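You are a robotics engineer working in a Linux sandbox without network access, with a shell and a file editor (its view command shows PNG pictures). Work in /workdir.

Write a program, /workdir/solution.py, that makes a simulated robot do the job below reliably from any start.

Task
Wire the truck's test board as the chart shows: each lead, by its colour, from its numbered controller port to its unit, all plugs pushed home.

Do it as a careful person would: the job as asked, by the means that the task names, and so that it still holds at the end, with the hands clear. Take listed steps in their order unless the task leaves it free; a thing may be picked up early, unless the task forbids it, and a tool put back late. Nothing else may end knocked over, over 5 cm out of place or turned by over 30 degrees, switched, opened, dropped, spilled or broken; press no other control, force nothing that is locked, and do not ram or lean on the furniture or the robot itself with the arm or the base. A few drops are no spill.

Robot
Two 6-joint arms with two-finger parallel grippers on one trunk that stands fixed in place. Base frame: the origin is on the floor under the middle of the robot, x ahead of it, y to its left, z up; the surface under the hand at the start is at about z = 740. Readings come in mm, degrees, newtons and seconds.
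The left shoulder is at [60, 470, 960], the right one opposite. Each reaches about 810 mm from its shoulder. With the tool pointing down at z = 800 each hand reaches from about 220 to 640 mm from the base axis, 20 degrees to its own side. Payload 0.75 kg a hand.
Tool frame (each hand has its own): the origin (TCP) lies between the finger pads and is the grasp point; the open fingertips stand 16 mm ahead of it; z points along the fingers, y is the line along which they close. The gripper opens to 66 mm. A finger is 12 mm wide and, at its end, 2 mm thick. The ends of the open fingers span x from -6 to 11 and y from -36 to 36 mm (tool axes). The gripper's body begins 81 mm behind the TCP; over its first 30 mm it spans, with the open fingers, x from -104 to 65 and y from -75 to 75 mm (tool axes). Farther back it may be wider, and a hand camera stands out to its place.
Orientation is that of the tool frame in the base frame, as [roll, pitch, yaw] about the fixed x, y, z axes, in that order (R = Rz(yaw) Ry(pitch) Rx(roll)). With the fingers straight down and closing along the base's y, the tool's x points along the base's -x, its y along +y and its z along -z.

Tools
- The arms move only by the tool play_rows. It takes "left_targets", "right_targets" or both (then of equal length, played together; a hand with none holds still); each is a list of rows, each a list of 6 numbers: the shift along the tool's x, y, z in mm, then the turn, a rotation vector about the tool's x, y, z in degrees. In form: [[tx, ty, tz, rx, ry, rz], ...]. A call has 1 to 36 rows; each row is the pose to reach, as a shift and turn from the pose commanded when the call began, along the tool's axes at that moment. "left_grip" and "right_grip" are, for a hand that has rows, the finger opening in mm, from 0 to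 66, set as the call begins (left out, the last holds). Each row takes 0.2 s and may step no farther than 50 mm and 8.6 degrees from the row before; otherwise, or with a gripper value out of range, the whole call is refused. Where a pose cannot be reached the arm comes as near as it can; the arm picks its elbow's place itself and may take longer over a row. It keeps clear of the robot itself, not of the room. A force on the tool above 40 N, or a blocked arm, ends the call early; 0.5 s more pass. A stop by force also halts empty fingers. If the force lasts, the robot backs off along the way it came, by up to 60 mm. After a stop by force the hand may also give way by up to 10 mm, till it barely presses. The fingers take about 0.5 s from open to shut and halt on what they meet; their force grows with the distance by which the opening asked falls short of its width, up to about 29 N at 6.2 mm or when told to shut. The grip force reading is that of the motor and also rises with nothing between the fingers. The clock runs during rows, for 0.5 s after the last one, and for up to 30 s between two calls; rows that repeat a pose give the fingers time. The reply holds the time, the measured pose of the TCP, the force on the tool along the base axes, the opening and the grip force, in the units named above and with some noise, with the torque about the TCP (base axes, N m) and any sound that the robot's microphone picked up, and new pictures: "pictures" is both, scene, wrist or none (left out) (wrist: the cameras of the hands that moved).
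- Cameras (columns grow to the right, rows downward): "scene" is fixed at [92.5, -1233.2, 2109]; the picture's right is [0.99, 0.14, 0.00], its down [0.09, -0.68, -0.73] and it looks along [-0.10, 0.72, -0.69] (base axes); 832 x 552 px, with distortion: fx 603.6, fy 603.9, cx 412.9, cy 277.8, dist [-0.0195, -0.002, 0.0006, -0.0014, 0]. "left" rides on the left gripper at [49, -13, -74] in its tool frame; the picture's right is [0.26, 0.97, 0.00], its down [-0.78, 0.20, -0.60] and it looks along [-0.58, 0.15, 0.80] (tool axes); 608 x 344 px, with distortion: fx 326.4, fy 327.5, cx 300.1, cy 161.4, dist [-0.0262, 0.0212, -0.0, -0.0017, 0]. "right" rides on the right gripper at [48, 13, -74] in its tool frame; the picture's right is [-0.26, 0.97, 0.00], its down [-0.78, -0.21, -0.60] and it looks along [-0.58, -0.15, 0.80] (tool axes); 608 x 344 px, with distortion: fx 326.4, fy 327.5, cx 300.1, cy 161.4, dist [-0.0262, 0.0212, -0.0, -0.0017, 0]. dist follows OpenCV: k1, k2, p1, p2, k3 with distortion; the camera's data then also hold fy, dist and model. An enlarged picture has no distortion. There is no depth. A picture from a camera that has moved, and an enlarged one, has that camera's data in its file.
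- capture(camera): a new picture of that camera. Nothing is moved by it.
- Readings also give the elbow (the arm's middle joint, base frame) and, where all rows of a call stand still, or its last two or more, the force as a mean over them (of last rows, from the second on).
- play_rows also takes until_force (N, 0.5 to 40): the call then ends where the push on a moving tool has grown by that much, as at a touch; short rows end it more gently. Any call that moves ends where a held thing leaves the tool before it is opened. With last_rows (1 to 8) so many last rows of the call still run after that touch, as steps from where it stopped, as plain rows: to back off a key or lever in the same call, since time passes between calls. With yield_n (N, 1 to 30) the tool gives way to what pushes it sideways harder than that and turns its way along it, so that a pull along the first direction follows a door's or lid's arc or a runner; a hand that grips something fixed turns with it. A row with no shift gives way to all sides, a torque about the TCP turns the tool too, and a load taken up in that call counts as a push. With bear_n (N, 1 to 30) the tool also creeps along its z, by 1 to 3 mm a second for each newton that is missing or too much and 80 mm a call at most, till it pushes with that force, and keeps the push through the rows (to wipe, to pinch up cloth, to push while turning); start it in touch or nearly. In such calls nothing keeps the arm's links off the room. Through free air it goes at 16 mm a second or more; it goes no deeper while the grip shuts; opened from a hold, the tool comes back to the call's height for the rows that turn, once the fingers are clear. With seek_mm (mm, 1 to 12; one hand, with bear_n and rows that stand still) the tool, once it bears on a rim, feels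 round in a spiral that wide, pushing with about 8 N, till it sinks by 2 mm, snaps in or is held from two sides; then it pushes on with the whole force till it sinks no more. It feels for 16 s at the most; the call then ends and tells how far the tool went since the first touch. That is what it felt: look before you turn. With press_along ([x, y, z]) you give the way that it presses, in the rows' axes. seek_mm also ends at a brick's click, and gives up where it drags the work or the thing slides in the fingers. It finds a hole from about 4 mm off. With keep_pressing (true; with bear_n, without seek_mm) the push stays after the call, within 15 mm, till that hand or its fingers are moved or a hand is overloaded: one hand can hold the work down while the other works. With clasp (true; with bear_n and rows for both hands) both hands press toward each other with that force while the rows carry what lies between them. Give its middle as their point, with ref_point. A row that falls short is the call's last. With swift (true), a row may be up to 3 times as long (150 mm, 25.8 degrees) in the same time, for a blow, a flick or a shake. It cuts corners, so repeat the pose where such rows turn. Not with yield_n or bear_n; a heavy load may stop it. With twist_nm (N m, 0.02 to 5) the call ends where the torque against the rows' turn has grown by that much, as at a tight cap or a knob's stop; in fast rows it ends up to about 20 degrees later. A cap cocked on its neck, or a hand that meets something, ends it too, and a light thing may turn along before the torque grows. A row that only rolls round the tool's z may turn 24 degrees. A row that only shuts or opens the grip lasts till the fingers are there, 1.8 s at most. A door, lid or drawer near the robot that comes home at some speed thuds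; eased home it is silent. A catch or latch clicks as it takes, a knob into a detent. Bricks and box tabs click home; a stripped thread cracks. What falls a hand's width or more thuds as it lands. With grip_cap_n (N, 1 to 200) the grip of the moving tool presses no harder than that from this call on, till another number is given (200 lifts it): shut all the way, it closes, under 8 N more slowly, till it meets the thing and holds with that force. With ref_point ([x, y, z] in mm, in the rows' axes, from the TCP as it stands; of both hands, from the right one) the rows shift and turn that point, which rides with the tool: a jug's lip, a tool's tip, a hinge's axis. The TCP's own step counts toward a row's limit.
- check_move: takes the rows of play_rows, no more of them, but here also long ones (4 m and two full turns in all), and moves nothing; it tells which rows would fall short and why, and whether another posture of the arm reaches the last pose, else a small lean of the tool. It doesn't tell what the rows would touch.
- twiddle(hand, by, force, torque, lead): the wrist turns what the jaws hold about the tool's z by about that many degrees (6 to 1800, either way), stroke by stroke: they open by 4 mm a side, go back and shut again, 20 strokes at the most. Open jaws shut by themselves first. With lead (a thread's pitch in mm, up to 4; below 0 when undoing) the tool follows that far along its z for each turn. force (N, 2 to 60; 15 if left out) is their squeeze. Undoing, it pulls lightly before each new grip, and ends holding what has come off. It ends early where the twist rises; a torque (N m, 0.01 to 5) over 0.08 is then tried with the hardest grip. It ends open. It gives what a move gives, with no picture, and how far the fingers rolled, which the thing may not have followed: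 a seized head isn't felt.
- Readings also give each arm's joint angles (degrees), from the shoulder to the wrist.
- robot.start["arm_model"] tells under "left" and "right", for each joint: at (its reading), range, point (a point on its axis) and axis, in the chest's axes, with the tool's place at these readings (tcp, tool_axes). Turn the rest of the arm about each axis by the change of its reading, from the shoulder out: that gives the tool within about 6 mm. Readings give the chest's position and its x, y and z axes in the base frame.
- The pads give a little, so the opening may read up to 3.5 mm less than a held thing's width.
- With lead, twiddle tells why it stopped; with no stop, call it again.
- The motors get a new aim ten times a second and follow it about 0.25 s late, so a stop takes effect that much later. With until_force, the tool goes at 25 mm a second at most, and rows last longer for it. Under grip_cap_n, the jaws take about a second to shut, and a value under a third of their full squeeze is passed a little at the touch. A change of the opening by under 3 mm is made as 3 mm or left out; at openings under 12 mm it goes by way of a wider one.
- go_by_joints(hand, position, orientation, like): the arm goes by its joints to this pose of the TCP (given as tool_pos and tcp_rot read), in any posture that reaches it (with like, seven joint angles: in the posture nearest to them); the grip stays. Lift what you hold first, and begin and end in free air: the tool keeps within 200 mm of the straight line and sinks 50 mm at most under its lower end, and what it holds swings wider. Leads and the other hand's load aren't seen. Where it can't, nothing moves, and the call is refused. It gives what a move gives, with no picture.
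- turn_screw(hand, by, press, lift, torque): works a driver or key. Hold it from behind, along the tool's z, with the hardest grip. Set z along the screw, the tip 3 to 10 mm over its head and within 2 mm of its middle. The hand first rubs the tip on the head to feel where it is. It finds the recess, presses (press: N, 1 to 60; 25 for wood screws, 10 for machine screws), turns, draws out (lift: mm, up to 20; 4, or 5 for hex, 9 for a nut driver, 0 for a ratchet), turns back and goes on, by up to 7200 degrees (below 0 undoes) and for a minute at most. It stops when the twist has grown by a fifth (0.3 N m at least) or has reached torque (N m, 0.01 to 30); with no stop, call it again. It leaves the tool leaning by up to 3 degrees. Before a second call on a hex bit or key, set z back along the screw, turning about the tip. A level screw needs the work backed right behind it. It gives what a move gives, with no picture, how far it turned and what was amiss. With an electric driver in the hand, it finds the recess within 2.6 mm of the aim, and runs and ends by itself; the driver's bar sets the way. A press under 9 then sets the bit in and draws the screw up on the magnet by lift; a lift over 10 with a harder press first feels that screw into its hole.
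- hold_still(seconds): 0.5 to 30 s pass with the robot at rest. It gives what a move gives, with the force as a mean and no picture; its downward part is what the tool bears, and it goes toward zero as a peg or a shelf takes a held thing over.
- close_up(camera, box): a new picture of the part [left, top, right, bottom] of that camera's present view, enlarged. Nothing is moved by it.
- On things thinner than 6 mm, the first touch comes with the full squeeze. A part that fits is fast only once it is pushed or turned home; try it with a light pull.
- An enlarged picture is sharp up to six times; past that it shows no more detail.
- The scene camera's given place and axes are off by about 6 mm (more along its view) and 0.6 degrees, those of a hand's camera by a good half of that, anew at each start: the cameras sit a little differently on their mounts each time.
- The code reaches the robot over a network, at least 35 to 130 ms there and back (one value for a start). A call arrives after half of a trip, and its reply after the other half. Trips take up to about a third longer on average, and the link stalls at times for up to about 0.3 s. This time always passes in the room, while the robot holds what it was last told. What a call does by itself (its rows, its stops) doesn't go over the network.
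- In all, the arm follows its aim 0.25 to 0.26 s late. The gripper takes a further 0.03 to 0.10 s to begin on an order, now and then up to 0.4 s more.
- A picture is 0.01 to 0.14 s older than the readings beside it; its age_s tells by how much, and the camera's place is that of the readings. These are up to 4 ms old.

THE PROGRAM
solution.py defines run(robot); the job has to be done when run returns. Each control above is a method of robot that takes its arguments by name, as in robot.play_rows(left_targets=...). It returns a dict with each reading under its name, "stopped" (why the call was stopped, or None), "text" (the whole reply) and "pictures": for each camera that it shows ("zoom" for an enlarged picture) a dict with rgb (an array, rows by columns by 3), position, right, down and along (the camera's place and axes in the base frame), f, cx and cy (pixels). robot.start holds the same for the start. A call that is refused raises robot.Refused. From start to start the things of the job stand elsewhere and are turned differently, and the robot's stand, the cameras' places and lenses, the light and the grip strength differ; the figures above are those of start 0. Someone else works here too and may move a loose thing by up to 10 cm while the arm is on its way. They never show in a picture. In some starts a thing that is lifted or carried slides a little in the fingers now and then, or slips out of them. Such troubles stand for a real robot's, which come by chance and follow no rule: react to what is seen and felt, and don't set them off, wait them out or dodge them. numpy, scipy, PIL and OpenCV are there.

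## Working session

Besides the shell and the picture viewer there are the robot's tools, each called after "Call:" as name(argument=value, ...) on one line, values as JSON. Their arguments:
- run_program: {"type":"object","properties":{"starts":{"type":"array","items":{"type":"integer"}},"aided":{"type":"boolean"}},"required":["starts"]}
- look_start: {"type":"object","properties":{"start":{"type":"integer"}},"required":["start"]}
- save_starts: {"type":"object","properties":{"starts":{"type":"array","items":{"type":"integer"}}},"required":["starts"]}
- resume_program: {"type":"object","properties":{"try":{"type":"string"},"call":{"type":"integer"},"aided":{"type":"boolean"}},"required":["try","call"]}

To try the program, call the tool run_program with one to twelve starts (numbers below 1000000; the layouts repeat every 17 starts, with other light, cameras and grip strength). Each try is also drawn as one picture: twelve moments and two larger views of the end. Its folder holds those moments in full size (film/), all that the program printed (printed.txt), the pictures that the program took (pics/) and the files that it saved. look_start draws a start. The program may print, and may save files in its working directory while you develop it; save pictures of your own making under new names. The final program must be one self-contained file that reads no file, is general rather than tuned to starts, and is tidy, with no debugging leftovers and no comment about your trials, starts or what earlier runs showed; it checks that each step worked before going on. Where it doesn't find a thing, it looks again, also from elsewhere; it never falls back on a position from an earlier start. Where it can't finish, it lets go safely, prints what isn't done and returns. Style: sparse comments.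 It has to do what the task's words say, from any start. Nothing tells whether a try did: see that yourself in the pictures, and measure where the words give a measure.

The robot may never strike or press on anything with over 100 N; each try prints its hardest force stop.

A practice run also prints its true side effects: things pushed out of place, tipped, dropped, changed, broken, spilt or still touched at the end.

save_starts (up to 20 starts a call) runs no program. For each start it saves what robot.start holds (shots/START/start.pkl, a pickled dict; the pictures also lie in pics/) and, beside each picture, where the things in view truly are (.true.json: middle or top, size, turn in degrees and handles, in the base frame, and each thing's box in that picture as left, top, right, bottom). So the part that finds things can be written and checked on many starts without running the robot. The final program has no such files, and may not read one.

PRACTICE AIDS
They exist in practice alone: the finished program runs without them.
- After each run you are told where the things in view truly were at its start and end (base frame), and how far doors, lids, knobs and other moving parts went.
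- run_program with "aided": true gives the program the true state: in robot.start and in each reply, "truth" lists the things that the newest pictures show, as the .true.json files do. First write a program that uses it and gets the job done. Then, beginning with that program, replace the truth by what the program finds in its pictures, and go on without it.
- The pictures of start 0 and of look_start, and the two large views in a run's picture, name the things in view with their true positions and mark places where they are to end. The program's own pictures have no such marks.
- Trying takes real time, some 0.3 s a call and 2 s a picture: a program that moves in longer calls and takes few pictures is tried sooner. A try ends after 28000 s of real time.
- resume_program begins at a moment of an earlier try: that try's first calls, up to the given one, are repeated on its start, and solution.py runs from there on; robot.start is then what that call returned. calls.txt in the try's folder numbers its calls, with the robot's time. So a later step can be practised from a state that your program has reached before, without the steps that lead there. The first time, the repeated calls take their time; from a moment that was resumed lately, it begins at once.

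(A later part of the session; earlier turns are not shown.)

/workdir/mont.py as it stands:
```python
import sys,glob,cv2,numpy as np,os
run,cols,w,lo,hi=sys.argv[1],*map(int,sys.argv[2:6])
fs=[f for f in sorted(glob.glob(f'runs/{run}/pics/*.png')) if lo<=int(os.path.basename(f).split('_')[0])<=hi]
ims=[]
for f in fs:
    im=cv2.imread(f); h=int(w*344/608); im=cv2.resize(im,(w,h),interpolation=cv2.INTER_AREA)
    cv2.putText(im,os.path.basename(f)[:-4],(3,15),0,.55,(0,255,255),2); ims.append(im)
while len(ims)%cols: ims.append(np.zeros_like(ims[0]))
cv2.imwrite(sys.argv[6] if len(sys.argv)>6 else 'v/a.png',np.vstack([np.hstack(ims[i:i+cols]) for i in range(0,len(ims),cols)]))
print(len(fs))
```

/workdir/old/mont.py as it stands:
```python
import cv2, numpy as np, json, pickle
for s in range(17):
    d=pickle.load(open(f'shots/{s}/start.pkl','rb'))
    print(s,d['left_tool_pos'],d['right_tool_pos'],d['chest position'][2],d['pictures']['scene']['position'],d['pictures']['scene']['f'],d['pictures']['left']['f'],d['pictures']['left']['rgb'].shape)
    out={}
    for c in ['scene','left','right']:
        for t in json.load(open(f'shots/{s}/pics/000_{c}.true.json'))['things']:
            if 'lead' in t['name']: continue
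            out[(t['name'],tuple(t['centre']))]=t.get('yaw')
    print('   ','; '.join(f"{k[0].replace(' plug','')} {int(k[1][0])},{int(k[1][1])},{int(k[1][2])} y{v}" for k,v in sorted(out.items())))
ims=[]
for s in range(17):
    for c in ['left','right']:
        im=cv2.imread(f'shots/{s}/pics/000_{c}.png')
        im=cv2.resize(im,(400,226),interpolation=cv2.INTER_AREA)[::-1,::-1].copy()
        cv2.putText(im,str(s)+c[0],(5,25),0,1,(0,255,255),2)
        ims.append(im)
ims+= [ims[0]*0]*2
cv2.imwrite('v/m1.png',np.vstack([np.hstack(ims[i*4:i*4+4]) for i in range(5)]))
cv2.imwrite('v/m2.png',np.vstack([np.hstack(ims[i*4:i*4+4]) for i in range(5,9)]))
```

```bash
cd /workdir && sed -n 1560,1820p solution.py
```

```text
    def drive_home(self, arm, plug, grip, socket):
        """Pushes an entered plug home, gripping it anew if the fingers slide. True if it is in."""
        start, home = arm.pose, self.board @ plug.pose
        for _ in range(3):
            if self.push(arm, grip):
                return True
            gap = self.seat_gap(self.other(arm), plug, socket)
            if gap is None or gap > 4.5:
                return False
            if gap < .8:
                break
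            arm.grip(18)
            arm.move(shifted(start, (home[2, 3] + gap + 1 - (start @ grip)[2, 3]) * UP), pace=3)
            arm.grip(0)
        return True

    @staticmethod
    def withdraw(arm, rim):
        """Draws the pin out of a socket, leaning the plug while it sticks. True if it came free."""
        arm.relax()
        start, mouth = arm.pose, rim @ frame((21, 0, 0))
        for lean in (0, -10, -20, 6, 12):
            tool = pivoted(start, mouth, (0, lean, 0))
            if lean:
                arm.move(tool, pace=3, learn=False)
            arm.move(shifted(tool, 9 * UP), pace=3, learn=False)
            if arm.pose[2, 3] > tool[2, 3] + 4.5:
                return True
        arm.move(start, pace=3, learn=False)
        return False

    def plug_in(self, arm, plug, grip, socket):
        """Takes a held plug from the lead-in to home. True if it is to be left in the socket.

        The pin first touches down beside the socket: that gives its height, and with the
        height known the side view gives its place. After repeated misses the aim is varied.
        """
        rim = shifted(self.board @ plug.pose, 10 * UP)
        arm.move(shifted(rim, 14 * UP) @ inv(grip), pace=12)
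        for angle, guesses in ((75, (0, 0, 2.5)), (55, (0, 0, -2.5)), (105, (0, 2.5, 5))):
            self.watch(arm, socket, heading(-rim[:3, 2]) + angle * arm.side)
            seen = self.sight_plug(arm, plug.colour, grip, socket, (2.5, 2.5, 1))
            if not arm.holding:
                break
            if seen is None:
                before = self.board
                self.track_board(self.other(arm).view())
                if self.board is not before:
                    break
                continue
            as_held, grip = grip, seen
            sunk = self.touch_down(arm, shifted(rim, -9 * self.board[:3, 0]) @ inv(grip))
            grip = inv(arm.pose) @ shifted(arm.pose @ grip, sunk * UP)
            for ahead in guesses:
                seen = self.sight_plug(arm, plug.colour, grip, socket, (2.5, 2.5, .2))
                arm.relax()
                arm.lift(14)
                if seen is None or not arm.holding:
                    break
                grip = seen @ frame((0, 0, -ahead))
                self.hover(arm, rim @ inv(grip), (12, 6, 2.5))
                if self.over_lead(arm, plug.colour, as_held, socket):
                    self.sweep(arm, rim @ inv(grip))
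                if self.enters(arm, rim @ inv(grip)):
                    return self.drive_home(arm, plug, grip, socket) or not self.withdraw(arm, rim)
            arm.relax()
            arm.lift((rim @ inv(grip))[2, 3] + 14 - arm.pose[2, 3])
            grip = self.in_hand(arm, plug.colour, grip)
            if not self.well_held(arm, grip, held(28), socket):
                break
        return False

    @staticmethod
    def way_out(tool, home):
        """Tool poses by which the open fingers draw back from a standing plug."""
        return [shifted(tool, home[:3, 2] * back + up * UP)
                for back, up in ((12, 4), (60, 26), (100, 56))]

    def let_go(self, arm, home):
        arm.grip(22)
        for pose, pace in zip(self.way_out(arm.pose, home), (6, 14, 18)):
            arm.move(pose, pace=pace)

    def regrasp(self, arm, plug, hold):
        """Takes hold of a standing plug by sight. Gives its pose in the tool frame, or None."""
        pose = plug.pose
        near, halfway, far = self.way_out(pose @ inv(hold), pose)
        if not (arm.move(far, pace=18) and arm.move(halfway, pace=14)):
            return None
        view = arm.view(pose[:3, 3], 1.8)
        view.veil = self.other_leads(view, plug.colour)
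        guesses = [pose @ nudge((0, 0, 0, roll, 0, 0)) for roll in (0, -30, 30)]
        fits = [fit_plug(view, plug.colour, guess, (4, 4, 2, 15, 1, 1), 1, (7, 5, 3, 3), search=30)
                for guess in guesses]
        best = max(fits, key=lambda fit: fit.count)
        shift = (best.pose - pose)[:3, 3] * (best.support > .5)
        for tool, pace in ((near, 10), (pose @ inv(hold), 4)):
            arm.move(shifted(tool, shift), 22, pace, learn=False)
            if norm((arm.pose - shifted(tool, shift))[:3, 3]) > 4:
                return None
        middle = place(inv(arm.pose), pose[:3, 3] + shift) * (1, 0, 1)
        arm.grip(0)
        return frame(middle, hold[:3, :3]) if arm.gap > 8.5 else None

    def take_seated(self, socket, gap):
        """Takes hold of a plug that stands some gap above home. Gives arm and grip, or None."""
        plug, hold = self.seated.pop(socket), held(28)
        arm = min(self.arms, key=lambda arm: self.insertion(arm, socket, hold))
        cost, azimuth = self.insertion(arm, socket, hold)
        self.seated[socket] = plug
        pose = shifted(self.board @ upright(socket, azimuth), gap * UP)
        above = shifted(self.way_out(pose @ inv(hold), pose)[-1], 90 * UP)
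        self.park(self.other(arm))
        if cost == np.inf or not self.travel(arm, arm.inverse(above), 44):
            return None
        grip = self.regrasp(arm, plug._replace(pose=pose), hold)
        if grip is None:
            self.leave(arm, socket)
            return None
        self.seated[socket] = plug._replace(pose=upright(socket, azimuth))
        return arm, grip

    def leave(self, arm, socket):
        self.let_go(arm, self.board @ self.seated[socket].pose)
        self.rise(arm)

    def press_again(self, socket, gap, twists):
        """Pushes a proud plug once more. Twisting it first frees a lead that is caught under it."""
        taken = self.take_seated(socket, gap)
        if taken is None:
            return
        arm, grip = taken
        start, axis = arm.pose, frame(place(arm.pose, grip[:3, 3]))
        azimuth = heading(-self.seated[socket].pose[:3, 2])
        for twist in np.clip(twists, min(0, -36 - azimuth), max(0, 36 - azimuth)):
            for angle in (twist, twist / 2):
                if arm.move(pivoted(start, axis, (0, 0, angle)), pace=6, learn=False):
                    break
        if gap > 3:
            self.push(arm, grip)
        else:
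            for force in (12, 21, 1):
                arm.press([shifted(arm.pose, -UP * (force > 1))], force)
        self.leave(arm, socket)

    def inspect(self, socket):
        """How far a plug stands above home, by a second view if in doubt; None if none shows it."""
        arm, gaps = self.arms[int(SOCKETS[socket][1] < 0)], []
        self.park(self.other(arm))
        for azimuth in (-50, 0, -90, 40):
            if self.face(arm, self.on_board(*SOCKETS[socket]), azimuth * arm.side, 20, 300):
                gaps += [self.seat_gap(arm, self.seated[socket], socket)]
                gaps = [gap for gap in gaps if gap is not None]
                if gaps and (gaps[-1] < HOME or len(gaps) == 2):
                    break
        return np.mean(gaps) if gaps else None

    def confirm(self, socket):
        """Checks a plug by sight and pushes it again if need be. One that is gone is loose."""
        for twists in ((), (-24, 24, 0), (24, -24, 0), None):
            gap = self.inspect(socket)
            if gap is None:
                del self.seated[socket]
            if gap is None or gap < HOME or twists is None:
                return gap is not None and gap < HOME
            self.press_again(socket, gap, twists)

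    def deliver(self, move, grip):
        """Carries a held plug to its socket and checks it there. False if it isn't left there."""
        arm, socket, hold = move.arm, move.socket, held(*move.style)
        cost, azimuth = self.insertion(arm, socket, grip)
        if cost == np.inf:
            cost, azimuth = self.insertion(arm, socket, hold)
        plug = Plug(move.plug.colour, upright(socket, azimuth), 1)
        home = self.board @ plug.pose
        if cost == np.inf or not self.carry(arm, self.lead_in(home) @ inv(grip)):
            return False
        seen = self.in_hand(arm, plug.colour, grip)
        grip = grip if seen is None else seen
        if not self.well_held(arm, grip, hold, socket):
            return False
        if not self.plug_in(arm, plug, grip, socket) and not arm.empty:
            return False
        self.let_go(arm, home)
        self.seated[socket] = plug
        gap = self.seat_gap(self.other(arm), plug, socket)
        self.park(self.other(arm))
        self.rise(arm)
        if gap is None or gap > HOME:
            self.confirm(socket)
        return True

    def finish(self, move, grip):
        """Plugs a held plug in, or else lays it on the table."""
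        detour = move.socket is None
        if detour or not self.deliver(move, grip):
            spots = [spot for _, spot in self.resting_places(move.plug, {})]
            spots = [move.spot] * detour + spots + [move.plug.pose]
            self.lay_down(move.arm, spots, held(*move.style))

    def replug(self, socket):
        """Pulls a plug and plugs it in anew. A hoist brings a stray other end back to the table."""
        taken = self.take_seated(socket, 0)
        if taken is None:
            return
        arm, grip = taken
        if not self.pull(arm, grip):
            self.leave(arm, socket)
            return
        arm.lift(30)
        spot = flat(HOIST_X, arm.pose[1, 3] / 2 + 100 * arm.side, self.level + 6, 180)
        if self.lacks(self.seated[socket].colour):
            for height, rise in ((460, 60), (180, 0)):
                tool = frame(spot[:3, 3] + height * UP, arm.pose[:3, :3])
                arm.follow(arm.swing(arm.q, arm.inverse(tool), rise), pace=12)
        plug = self.seated.pop(socket)._replace(pose=spot)
        self.finish(Move(0, arm, plug, (28,), socket, None), grip)

    def wire(self):
        """Plugs in all leads and looks them over. Gives the sockets that aren't done."""
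        side, doubtful, replugged = 1, [], []
        for _ in range(MOST_MOVES):
            if not self.free_sockets():
                in_line = sorted(SOCKETS, key=lambda socket: SOCKETS[socket][1])
                doubtful = [socket for socket in in_line if not self.confirm(socket)]
            move = self.next_move(side) if self.free_sockets() else None
            if move is not None:
                self.tried.append(move)
                side, grip = move.arm.side, self.take(move)
                if grip is not None:
                    self.finish(move, grip)
                continue
            stuck = [socket for socket, plug in self.seated.items() if replugged.count(socket) < 2
                     and (socket in doubtful or self.lacks(plug.colour))]
            if not stuck:
                break
            replugged.append(stuck[0])
            self.replug(stuck[0])
        return doubtful + self.free_sockets()

    def work(self):
        """Does the job. Gives what isn't done."""
        if not any(self.calibrate() for _ in range(3)):
            return ['the test board was not found, so no lead is plugged in']
        self.wiring = self.read_chart()
        if not self.wiring:
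            return ['the chart could not be read, so no lead is plugged in']
        undone = self.wire()
        return [f'the {colour} lead is not home in {name}'
                for colour, (port, unit) in self.wiring.items()
                for socket, name in ((port, f'port {port}'), (unit, f'the {unit} unit'))
                if socket in undone]


def run(robot):
    job = Job(robot)
    for failure in job.work():
        print('Not done:', failure)
    for arm in job.arms:
        job.park(arm)
```

```bash
cd /workdir && python mont.py 061_start154 3 608 652 668 v/a.png && python - <<'E'
import glob,cv2,numpy as np,os
rows=[]
for s in (153,142,147,152):
    fs=sorted(glob.glob(f'runs/061_start{s}/pics/*.png'))[-8:]
    ims=[]
    for f in fs:
        im=cv2.imread(f); im=cv2.resize(im,(480,272),interpolation=cv2.INTER_AREA)
        cv2.putText(im,f'{s} '+os.path.basename(f)[:-4],(3,15),0,.55,(0,255,255),2); ims.append(im)
    rows+= [np.hstack(ims[:4]),np.hstack(ims[4:])]
cv2.imwrite('v/b.png',np.vstack(rows[:4])); cv2.imwrite('v/c.png',np.vstack(rows[4:]))
E
```

```text
8
```

View /workdir/v/a.png

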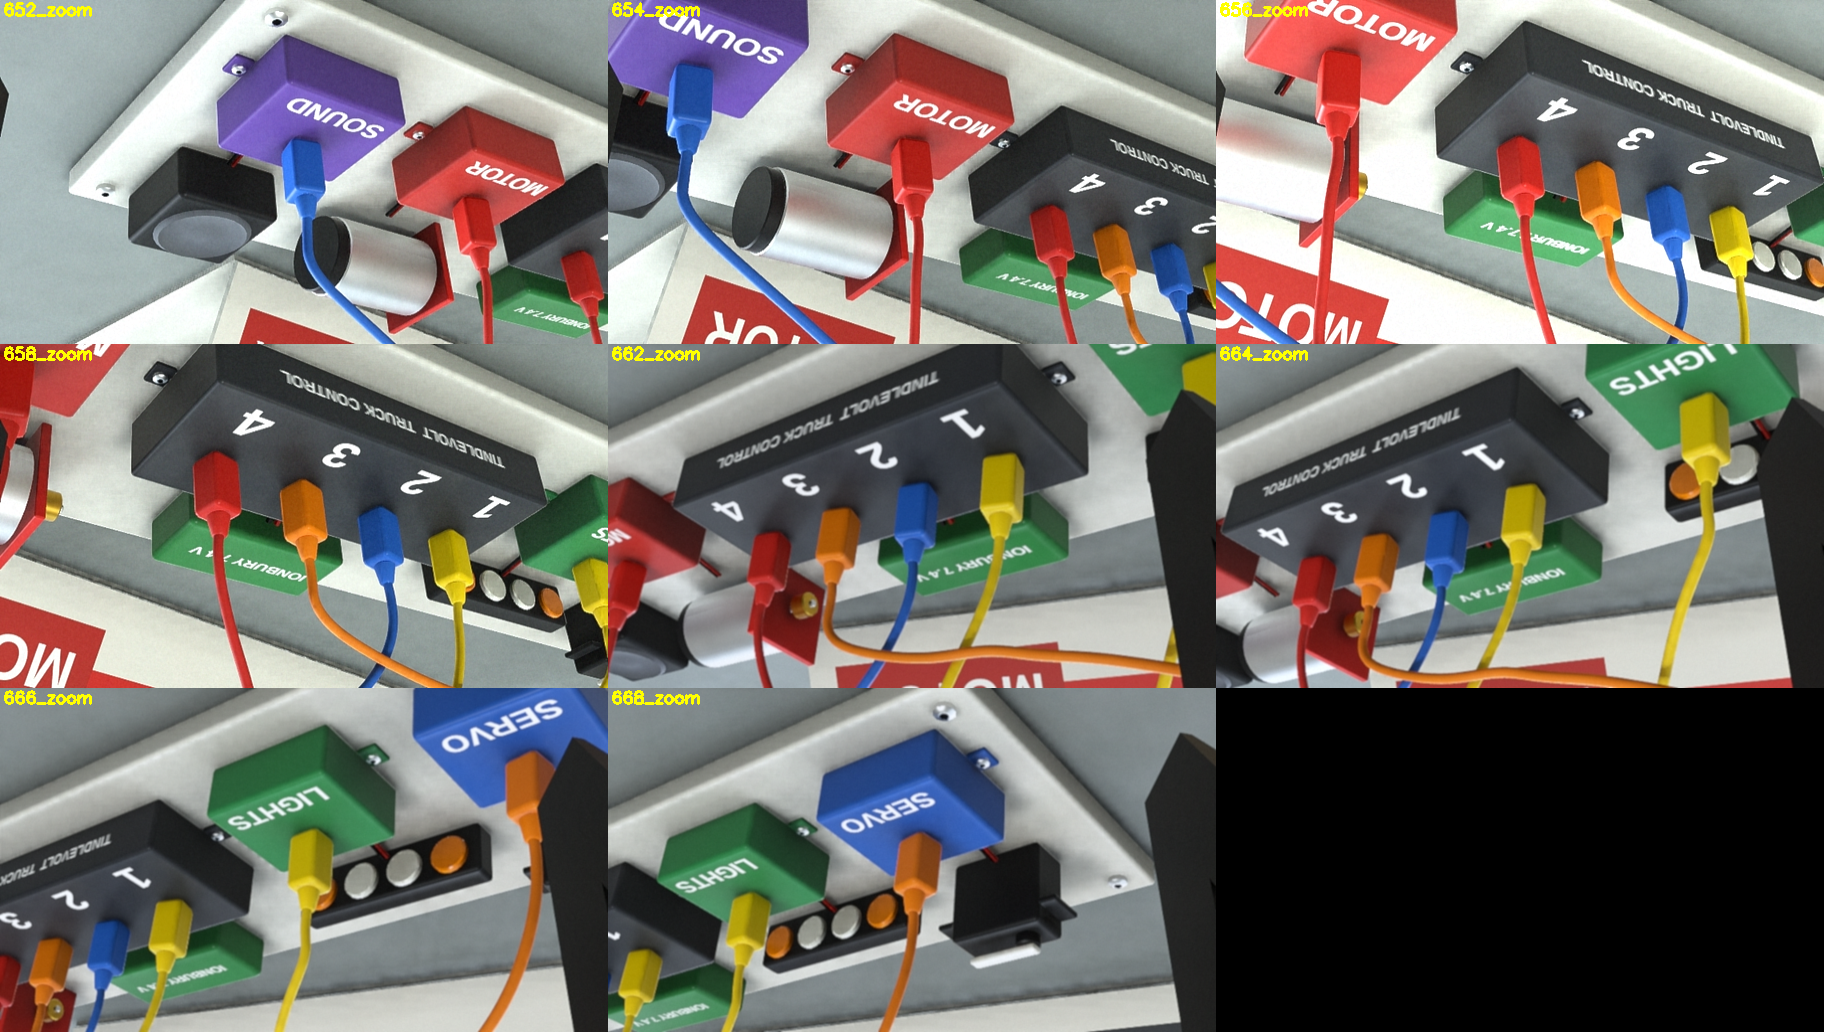

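View /workdir/v/b.png

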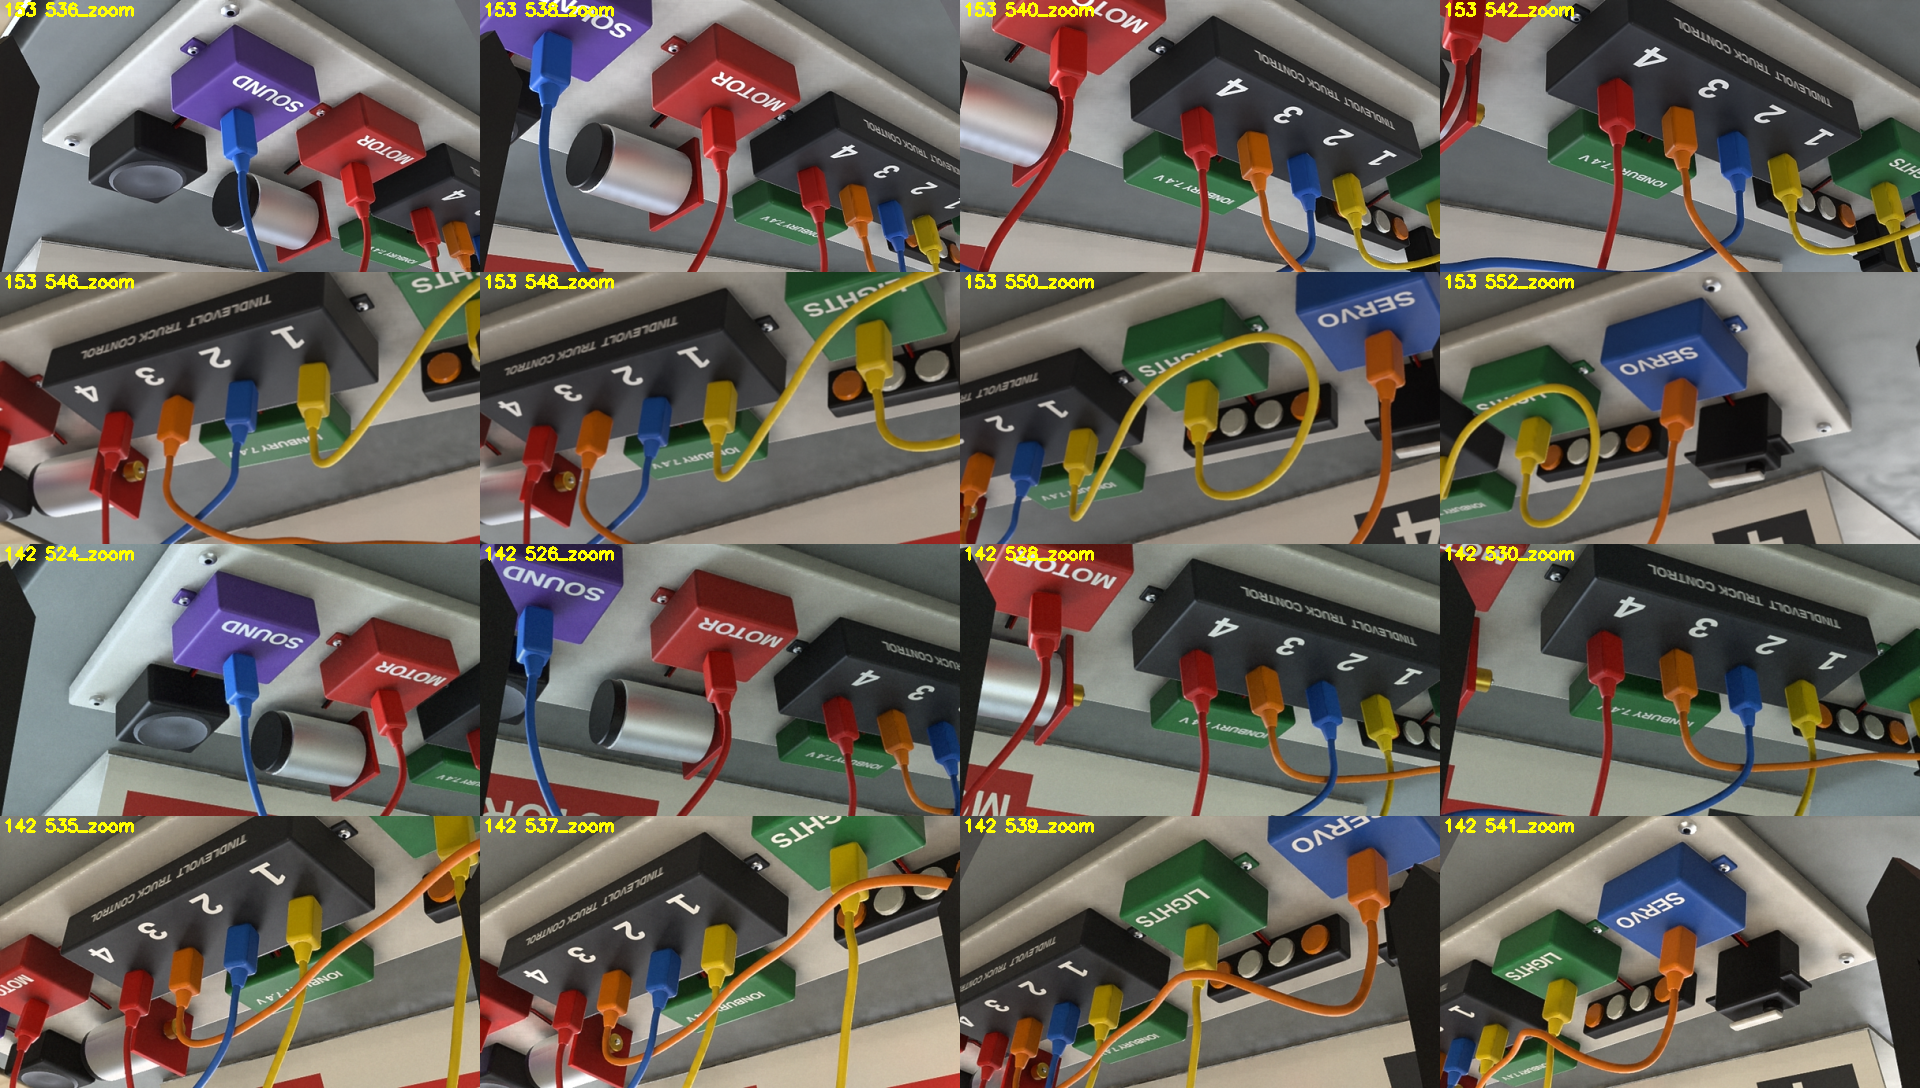

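View /workdir/v/c.png

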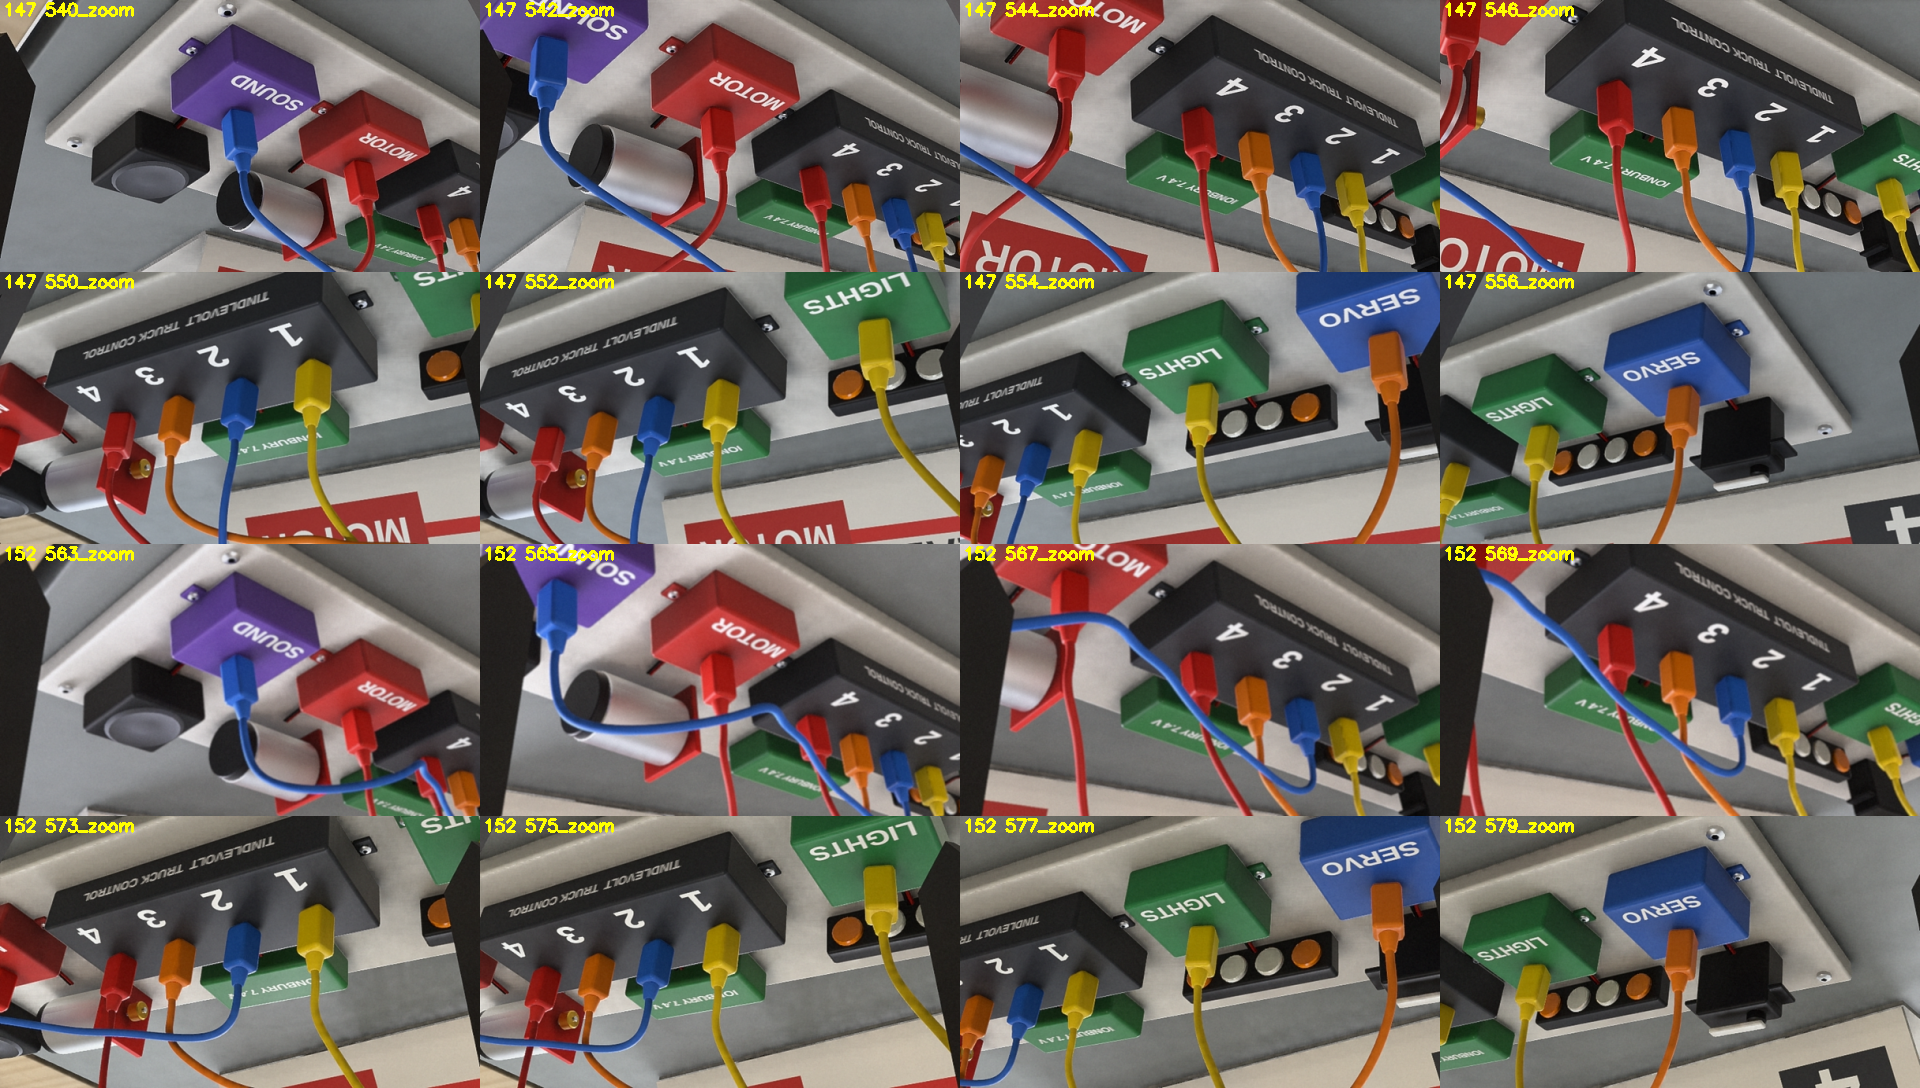

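```bash
cd /workdir && for d in runs/061_start*; do echo "$d $(awk '{print $4}' $d/calls.txt | sort | uniq -c | tr '\n' ' ' | tr -s ' ')"; done; head -3 runs/061_start154/calls.txt; ls runs/061_start154/pics/*.png | wc -l; cat runs/061_start154/pics/668_zoom.json; sed -n 1380,1560p solution.py
```

```text
runs/061_start138  45 capture 90 close_up 20 go_by_joints 350 play_rows 
runs/061_start142  44 capture 90 close_up 22 go_by_joints 333 play_rows 
runs/061_start143  43 capture 90 close_up 20 go_by_joints 339 play_rows 
runs/061_start144  46 capture 98 close_up 24 go_by_joints 380 play_rows 
runs/061_start146  47 capture 100 close_up 22 go_by_joints 380 play_rows 
runs/061_start147  46 capture 91 close_up 22 go_by_joints 348 play_rows 
runs/061_start148  45 capture 93 close_up 22 go_by_joints 357 play_rows 
runs/061_start150  45 capture 98 close_up 22 go_by_joints 379 play_rows 
runs/061_start152  44 capture 98 close_up 20 go_by_joints 367 play_rows 
runs/061_start153  42 capture 92 close_up 22 go_by_joints 347 play_rows 
runs/061_start154  42 capture 110 close_up 20 go_by_joints 443 play_rows 
runs/061_start226  44 capture 95 close_up 22 go_by_joints 359 play_rows 
1 4.0 s play_rows
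2 4.8 s go_by_joints
3 8.5 s play_rows
155
{"position": [263.1, 487.5, 964.4], "right": [0.5993, 0.792, -0.1167], "down": [0.4723, -0.2321, 0.8503], "along": [0.6464, -0.5647, -0.5132], "f": 973.2, "cx": 303.7, "cy": 140.9, "age_s": 0.044}                arm.move(shifted(tool, rise * UP), pace=5, learn=False)
                arm.grip(0)
                grasped, grip = arm.pose, None
                if not arm.empty:
                    arm.lift(15)
                    grip = inv(grasped) @ plug.pose
                    if socket is not None:
                        expected = hold @ frame((0, 0, tool[2, 3] - grasped[2, 3]))
                        grip = self.in_hand(arm, plug.colour, expected)
                        grip = grip if self.well_held(arm, grip, hold, socket) else None
                    if grip is not None and not (crowded and self.pinches(arm, plug.colour, grip)):
                        return grip
                    arm.move(grasped, pace=8, learn=False)
                arm.grip(OPEN)
                if grip is None:
                    break
                arm.lift(8)
        self.rise(arm)
        return None

    def carry(self, arm, pose):
        """Lifts a held plug and swings it to a tool pose. True if it arrived."""
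        def room(path):
            spheres = np.vstack([arm.spheres(q, 12) for q in path[1:]])
            height = (spheres[:, 2] - spheres[:, 3]).min() - self.level
            return min(self.board_room(spheres), height - 8, 12)

        arm.lift(self.level + 95 - arm.pose[2, 3], pace=22)
        paths = [arm.swing(arm.q, arm.inverse(pose), rise) for rise in (15, 45, 80, 120)]
        path = max(paths, key=room)
        return room(path) > 5 and arm.follow(path, pace=18)

    def lay_down(self, arm, spots, hold):
        """Puts a held plug on the first of some places that the hand gets to, and lets go."""
        self.park(self.other(arm))
        for spot in spots:
            tool = self.grasp_pose(arm, Plug(None, spot, 1), hold)
            if not arm.empty and tool is not None and self.carry(arm, shifted(tool, 60 * UP)):
                arm.move(shifted(tool, 3 * UP), pace=12, learn=False)
                break
        arm.grip(OPEN)
        self.rise(arm)


# ---------------------------------------------------------------- plugging in

HOME = .8  # the most that a plug which is home seems to stand proud
HOIST_X = 320  # over the free strip of table between the robot and the board
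MOST_MOVES = 36


class Job(Handler):

    def watch(self, holder, socket, azimuth):
        """Brings the other hand's camera to a clear side view of a socket."""
        arm, target = self.other(holder), self.on_board(*SOCKETS[socket] + 10 * UP)
        spheres = holder.spheres(holder.q, 12)
        spheres = spheres[norm(spheres[:, :3] - target, axis=1) > 45]

        def blocked(q):
            ray = np.linspace(target, (arm.forward(q) @ arm.mount)[:3, 3], 30)[2:]
            past = (norm(ray[:, None] - spheres[:, :3], axis=2) - spheres[:, 3]).min()
            past = min(past, self.board_room(np.c_[ray, np.zeros(len(ray))]))
            return max(0, 16 - past) / 2

        return self.face(arm, target, azimuth, 10, 340, blocked)

    def side_view(self, arm, socket, colour, plug_pose):
        """An enlarged picture of a plug at a socket, its camera's pose set by the board in it."""
        target, other = self.on_board(*SOCKETS[socket] + 12 * UP), self.other(arm)
        view = arm.view(target, min(5, norm(target - (arm.pose @ arm.mount)[:3, 3]) / 115))
        own, fingers = view.blockers, other.fingers()
        view.blockers = own + fingers + [place(other.pose, PALM), place(plug_pose, BODY)]
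        fit = fit_board(view, self.board, .6, self.free_sockets(), search=36)
        if fit.support < (.28 if fit.count > 50 else .35):
            return None
        view.blockers = own
        view.displace(self.board @ inv(fit.pose))
        view.blockers.append(min(fingers, key=lambda points: norm(points.mean(0) - view.eye)))
        view.veil = self.other_leads(view, colour)
        return view

    def sight_plug(self, holder, colour, grip, socket, spread):
        """The held plug's pose in the tool frame by the other hand's picture, or None.

        The spread tells how far off it may be, along the base's axes.
        """
        tool = holder.pose
        view = self.side_view(self.other(holder), socket, colour, tool @ grip)
        if view is None:
            return None
        fit = fit_plug(view, colour, tool @ grip, (*spread, 1, 4, .1), 1, (7, 5, 3, 3), search=30)
        return inv(tool) @ fit.pose if fit.support > .45 and fit.count > 20 else None

    def seat_gap(self, arm, plug, socket):
        """How far a plug stands above home, from an arm's camera; None if it isn't seen there."""
        home = self.board @ plug.pose
        view = self.side_view(arm, socket, plug.colour, home)
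        if view is None:
            return None
        fits = [fit_plug(view, plug.colour, shifted(home, gap * UP), (.4, .4, 3, 15, 2, 2), 1,
                         (8, 5, 3, 3)) for gap in (0, 3, 6, 9)]
        best = max(fits, key=lambda fit: fit.count)
        return best.pose[2, 3] - home[2, 3] if best.support > .5 else None

    @staticmethod
    def touch_down(arm, pose):
        """Lowers the pin till it stands on something. Gives how far below a tool pose that is."""
        arm.move(shifted(pose, 5 * UP), pace=5)
        for _ in range(4):
            before = arm.pose
            arm.press([shifted(pose, (before[2, 3] - pose[2, 3] - 2) * UP)], 4)
            if before[2, 3] - arm.pose[2, 3] < 1.5:
                break
        return pose[2, 3] - arm.pose[2, 3]

    @staticmethod
    def hover(arm, rim, heights):
        """Brings the pin down by steps to just over the tool pose at which it touches the rim."""
        for height in (*heights, 2, 1.5):
            if height > 2 or norm((arm.pose - rim)[:2, 3]) > .8:
                arm.move(shifted(rim, height * UP), pace=max(2, height / 2.5))

    @staticmethod
    def over_lead(arm, colour, grip, socket):
        """Whether another lead runs under the held plug, behind its pin, and would be pinned."""
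        plug = arm.pose @ grip
        view = arm.view(place(plug, (16, 0, 0)), 1.8)
        scale = view.f / view.depth(plug[:3, 3])
        leads = [view.masks[other] for other in LEAD_COLOURS if other not in (colour, socket)]
        zones = view.paint([place(plug, points) for points in (UNDER_BODY, PIN, BODY)])
        zones = zones[opened(np.any(leads, axis=0), 1.8 * scale)]
        return (zones == 1).sum() > 8 * scale ** 2 and (zones > 1).sum() < 6 * scale ** 2

    def sweep(self, arm, rim):
        """Comes at the socket anew, low and from the front, so that the body shoves leads back."""
        for back, height, pace in ((0, 45, 10), (26, 45, 10), (26, 5, 6), (0, 4.5, 4)):
            arm.move(shifted(rim, height * UP - back * self.board[:3, 0]), pace=pace)
        self.hover(arm, rim, (3.5, 2.5))

    @staticmethod
    def enters(arm, rim):
        """Lowers the hovering pin past the rim. True if it sinks."""
        arm.move(shifted(rim, -1.3 * UP), pace=2, learn=False)
        for force in (3.5, 7):
            arm.press([shifted(arm.pose, -UP)], force)
        return arm.holding and rim[2, 3] - arm.pose[2, 3] > 2

    @staticmethod
    def rocking(tool, grip):
        """Tool poses that lean a held plug all round about its pin."""
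        pin = frame(place(tool @ grip, (16, 0, 0)))
        cone = [3.5 * turn((0, 0, azimuth))[0] for azimuth in range(0, 361, 30)]
        return [pivoted(tool, pin, lean) for lean in cone] + [tool]

    def pull(self, arm, grip):
        """Rocks a plug out of its socket, too lightly to lift the board. True if it came out."""
        start = arm.pose
        for force in (5, 10, 15):
            arm.press(self.rocking(start, grip), -force)
            if arm.pose[2, 3] > start[2, 3] + 10:
                break
        arm.relax()
        return arm.holding and arm.pose[2, 3] > start[2, 3] + 10

    def push(self, arm, grip):
        """Pushes ever harder, rocking the plug. True if it snaps in."""
        start = arm.pose
        for force in (10, 14, 14, 18, 21, 24, 27):
            sink = (arm.pose[2, 3] - start[2, 3] - 1) * UP
            poses = self.rocking(start, grip) if force > 10 else [start]
            reply = arm.press([shifted(pose, sink) for pose in poses], force)
            snapped = any(sound in reply['text'] for sound in ('snap', 'click'))
            if snapped or reply['stopped'] or arm.pose[2, 3] < start[2, 3] - 9:
                break
        if snapped and not reply['stopped']:
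            sink = (arm.pose[2, 3] - start[2, 3] - 1) * UP
            arm.press([shifted(start, sink)], max(21, force + 4))
        arm.press([arm.pose], 1)
        return snapped
```

```bash
cd /workdir && python mont.py 061_start154 10 200 0 650 v/a.png
```

```text
147
```

View /workdir/v/a.png

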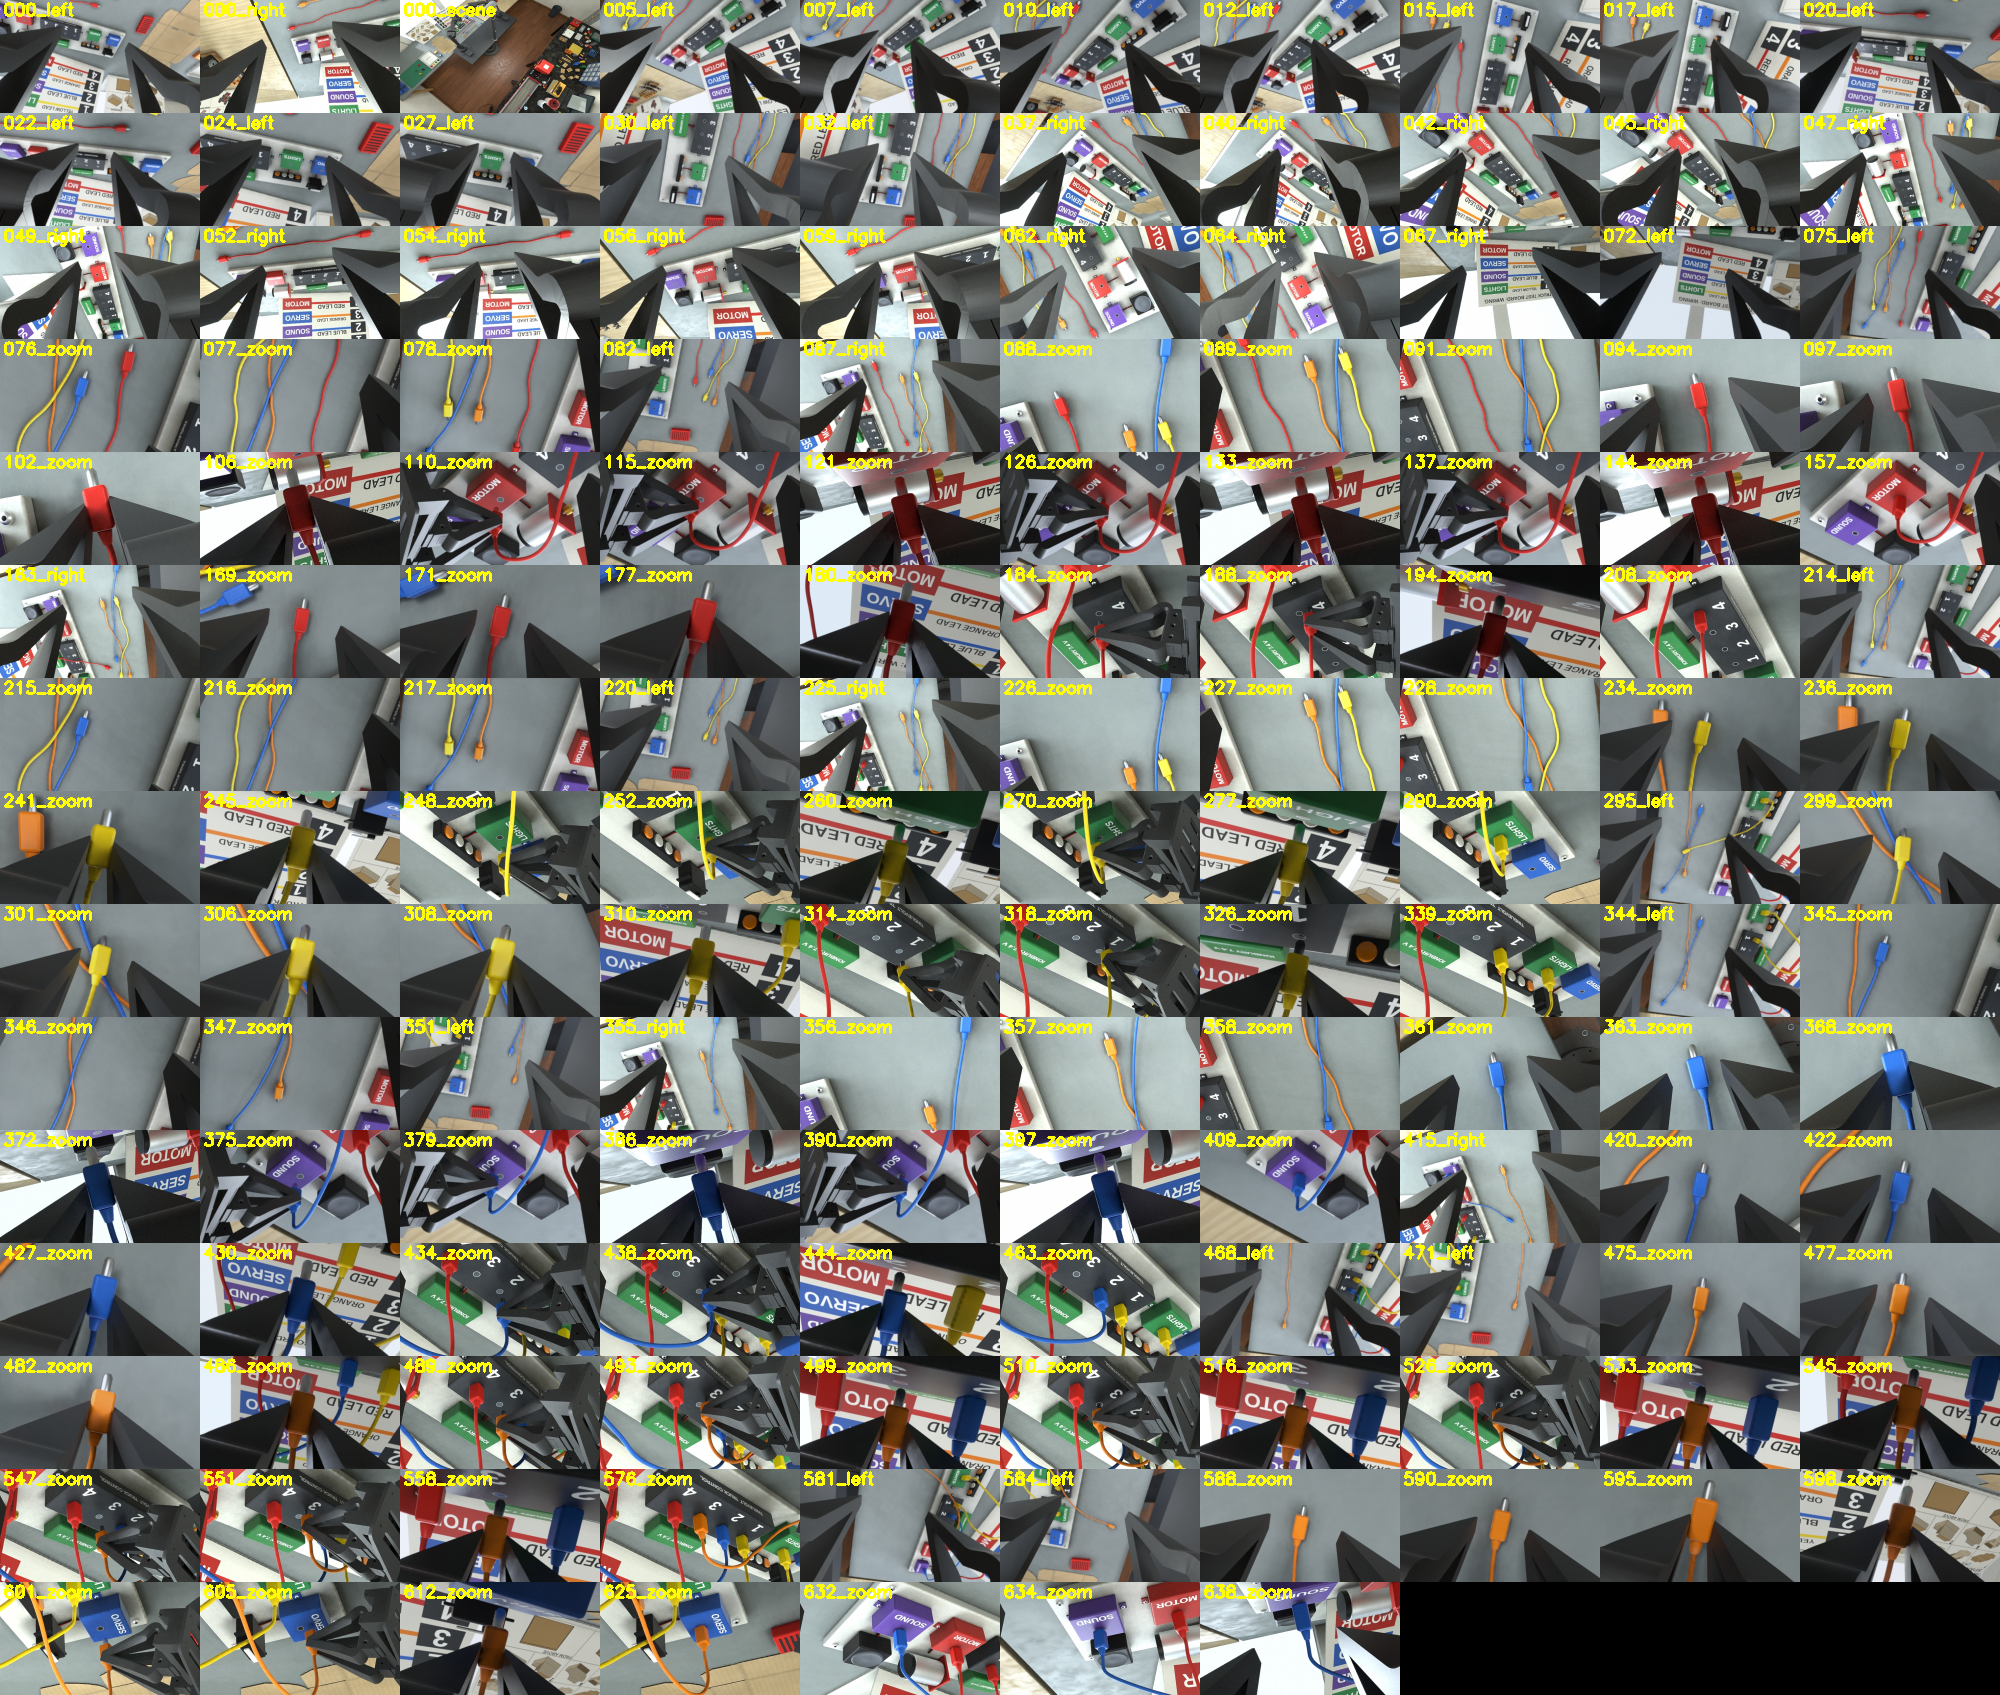

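```bash
cd /workdir && python - <<'E'
import glob,cv2,numpy as np,os
def sheet(ss,out):
    rows=[]
    for s in ss:
        fs=sorted(glob.glob(f'runs/061_start{s}/pics/*.png'))
        fs=[f for f in fs if int(os.path.basename(f)[:3])>72][:-8]
        ims=[]
        for f in fs:
            im=cv2.resize(cv2.imread(f),(142,80),interpolation=cv2.INTER_AREA)
            cv2.putText(im,(f'{s} ' if len(ims)%14==0 else '')+os.path.basename(f)[:3],(2,10),0,.38,(0,255,255),1); ims.append(im)
        while len(ims)%14: ims.append(np.zeros_like(ims[0]))
        rows+=[np.hstack(ims[i:i+14]) for i in range(0,len(ims),14)]
        rows.append(np.full((6,142*14,3),255,np.uint8))
    cv2.imwrite(out,np.vstack(rows))
sheet((144,146,150),'v/a.png'); sheet((152,226,148),'v/b.png'); sheet((138,147,153),'v/c.png'); sheet((142,143),'v/d.png')
E
```

```text
(no output)
```

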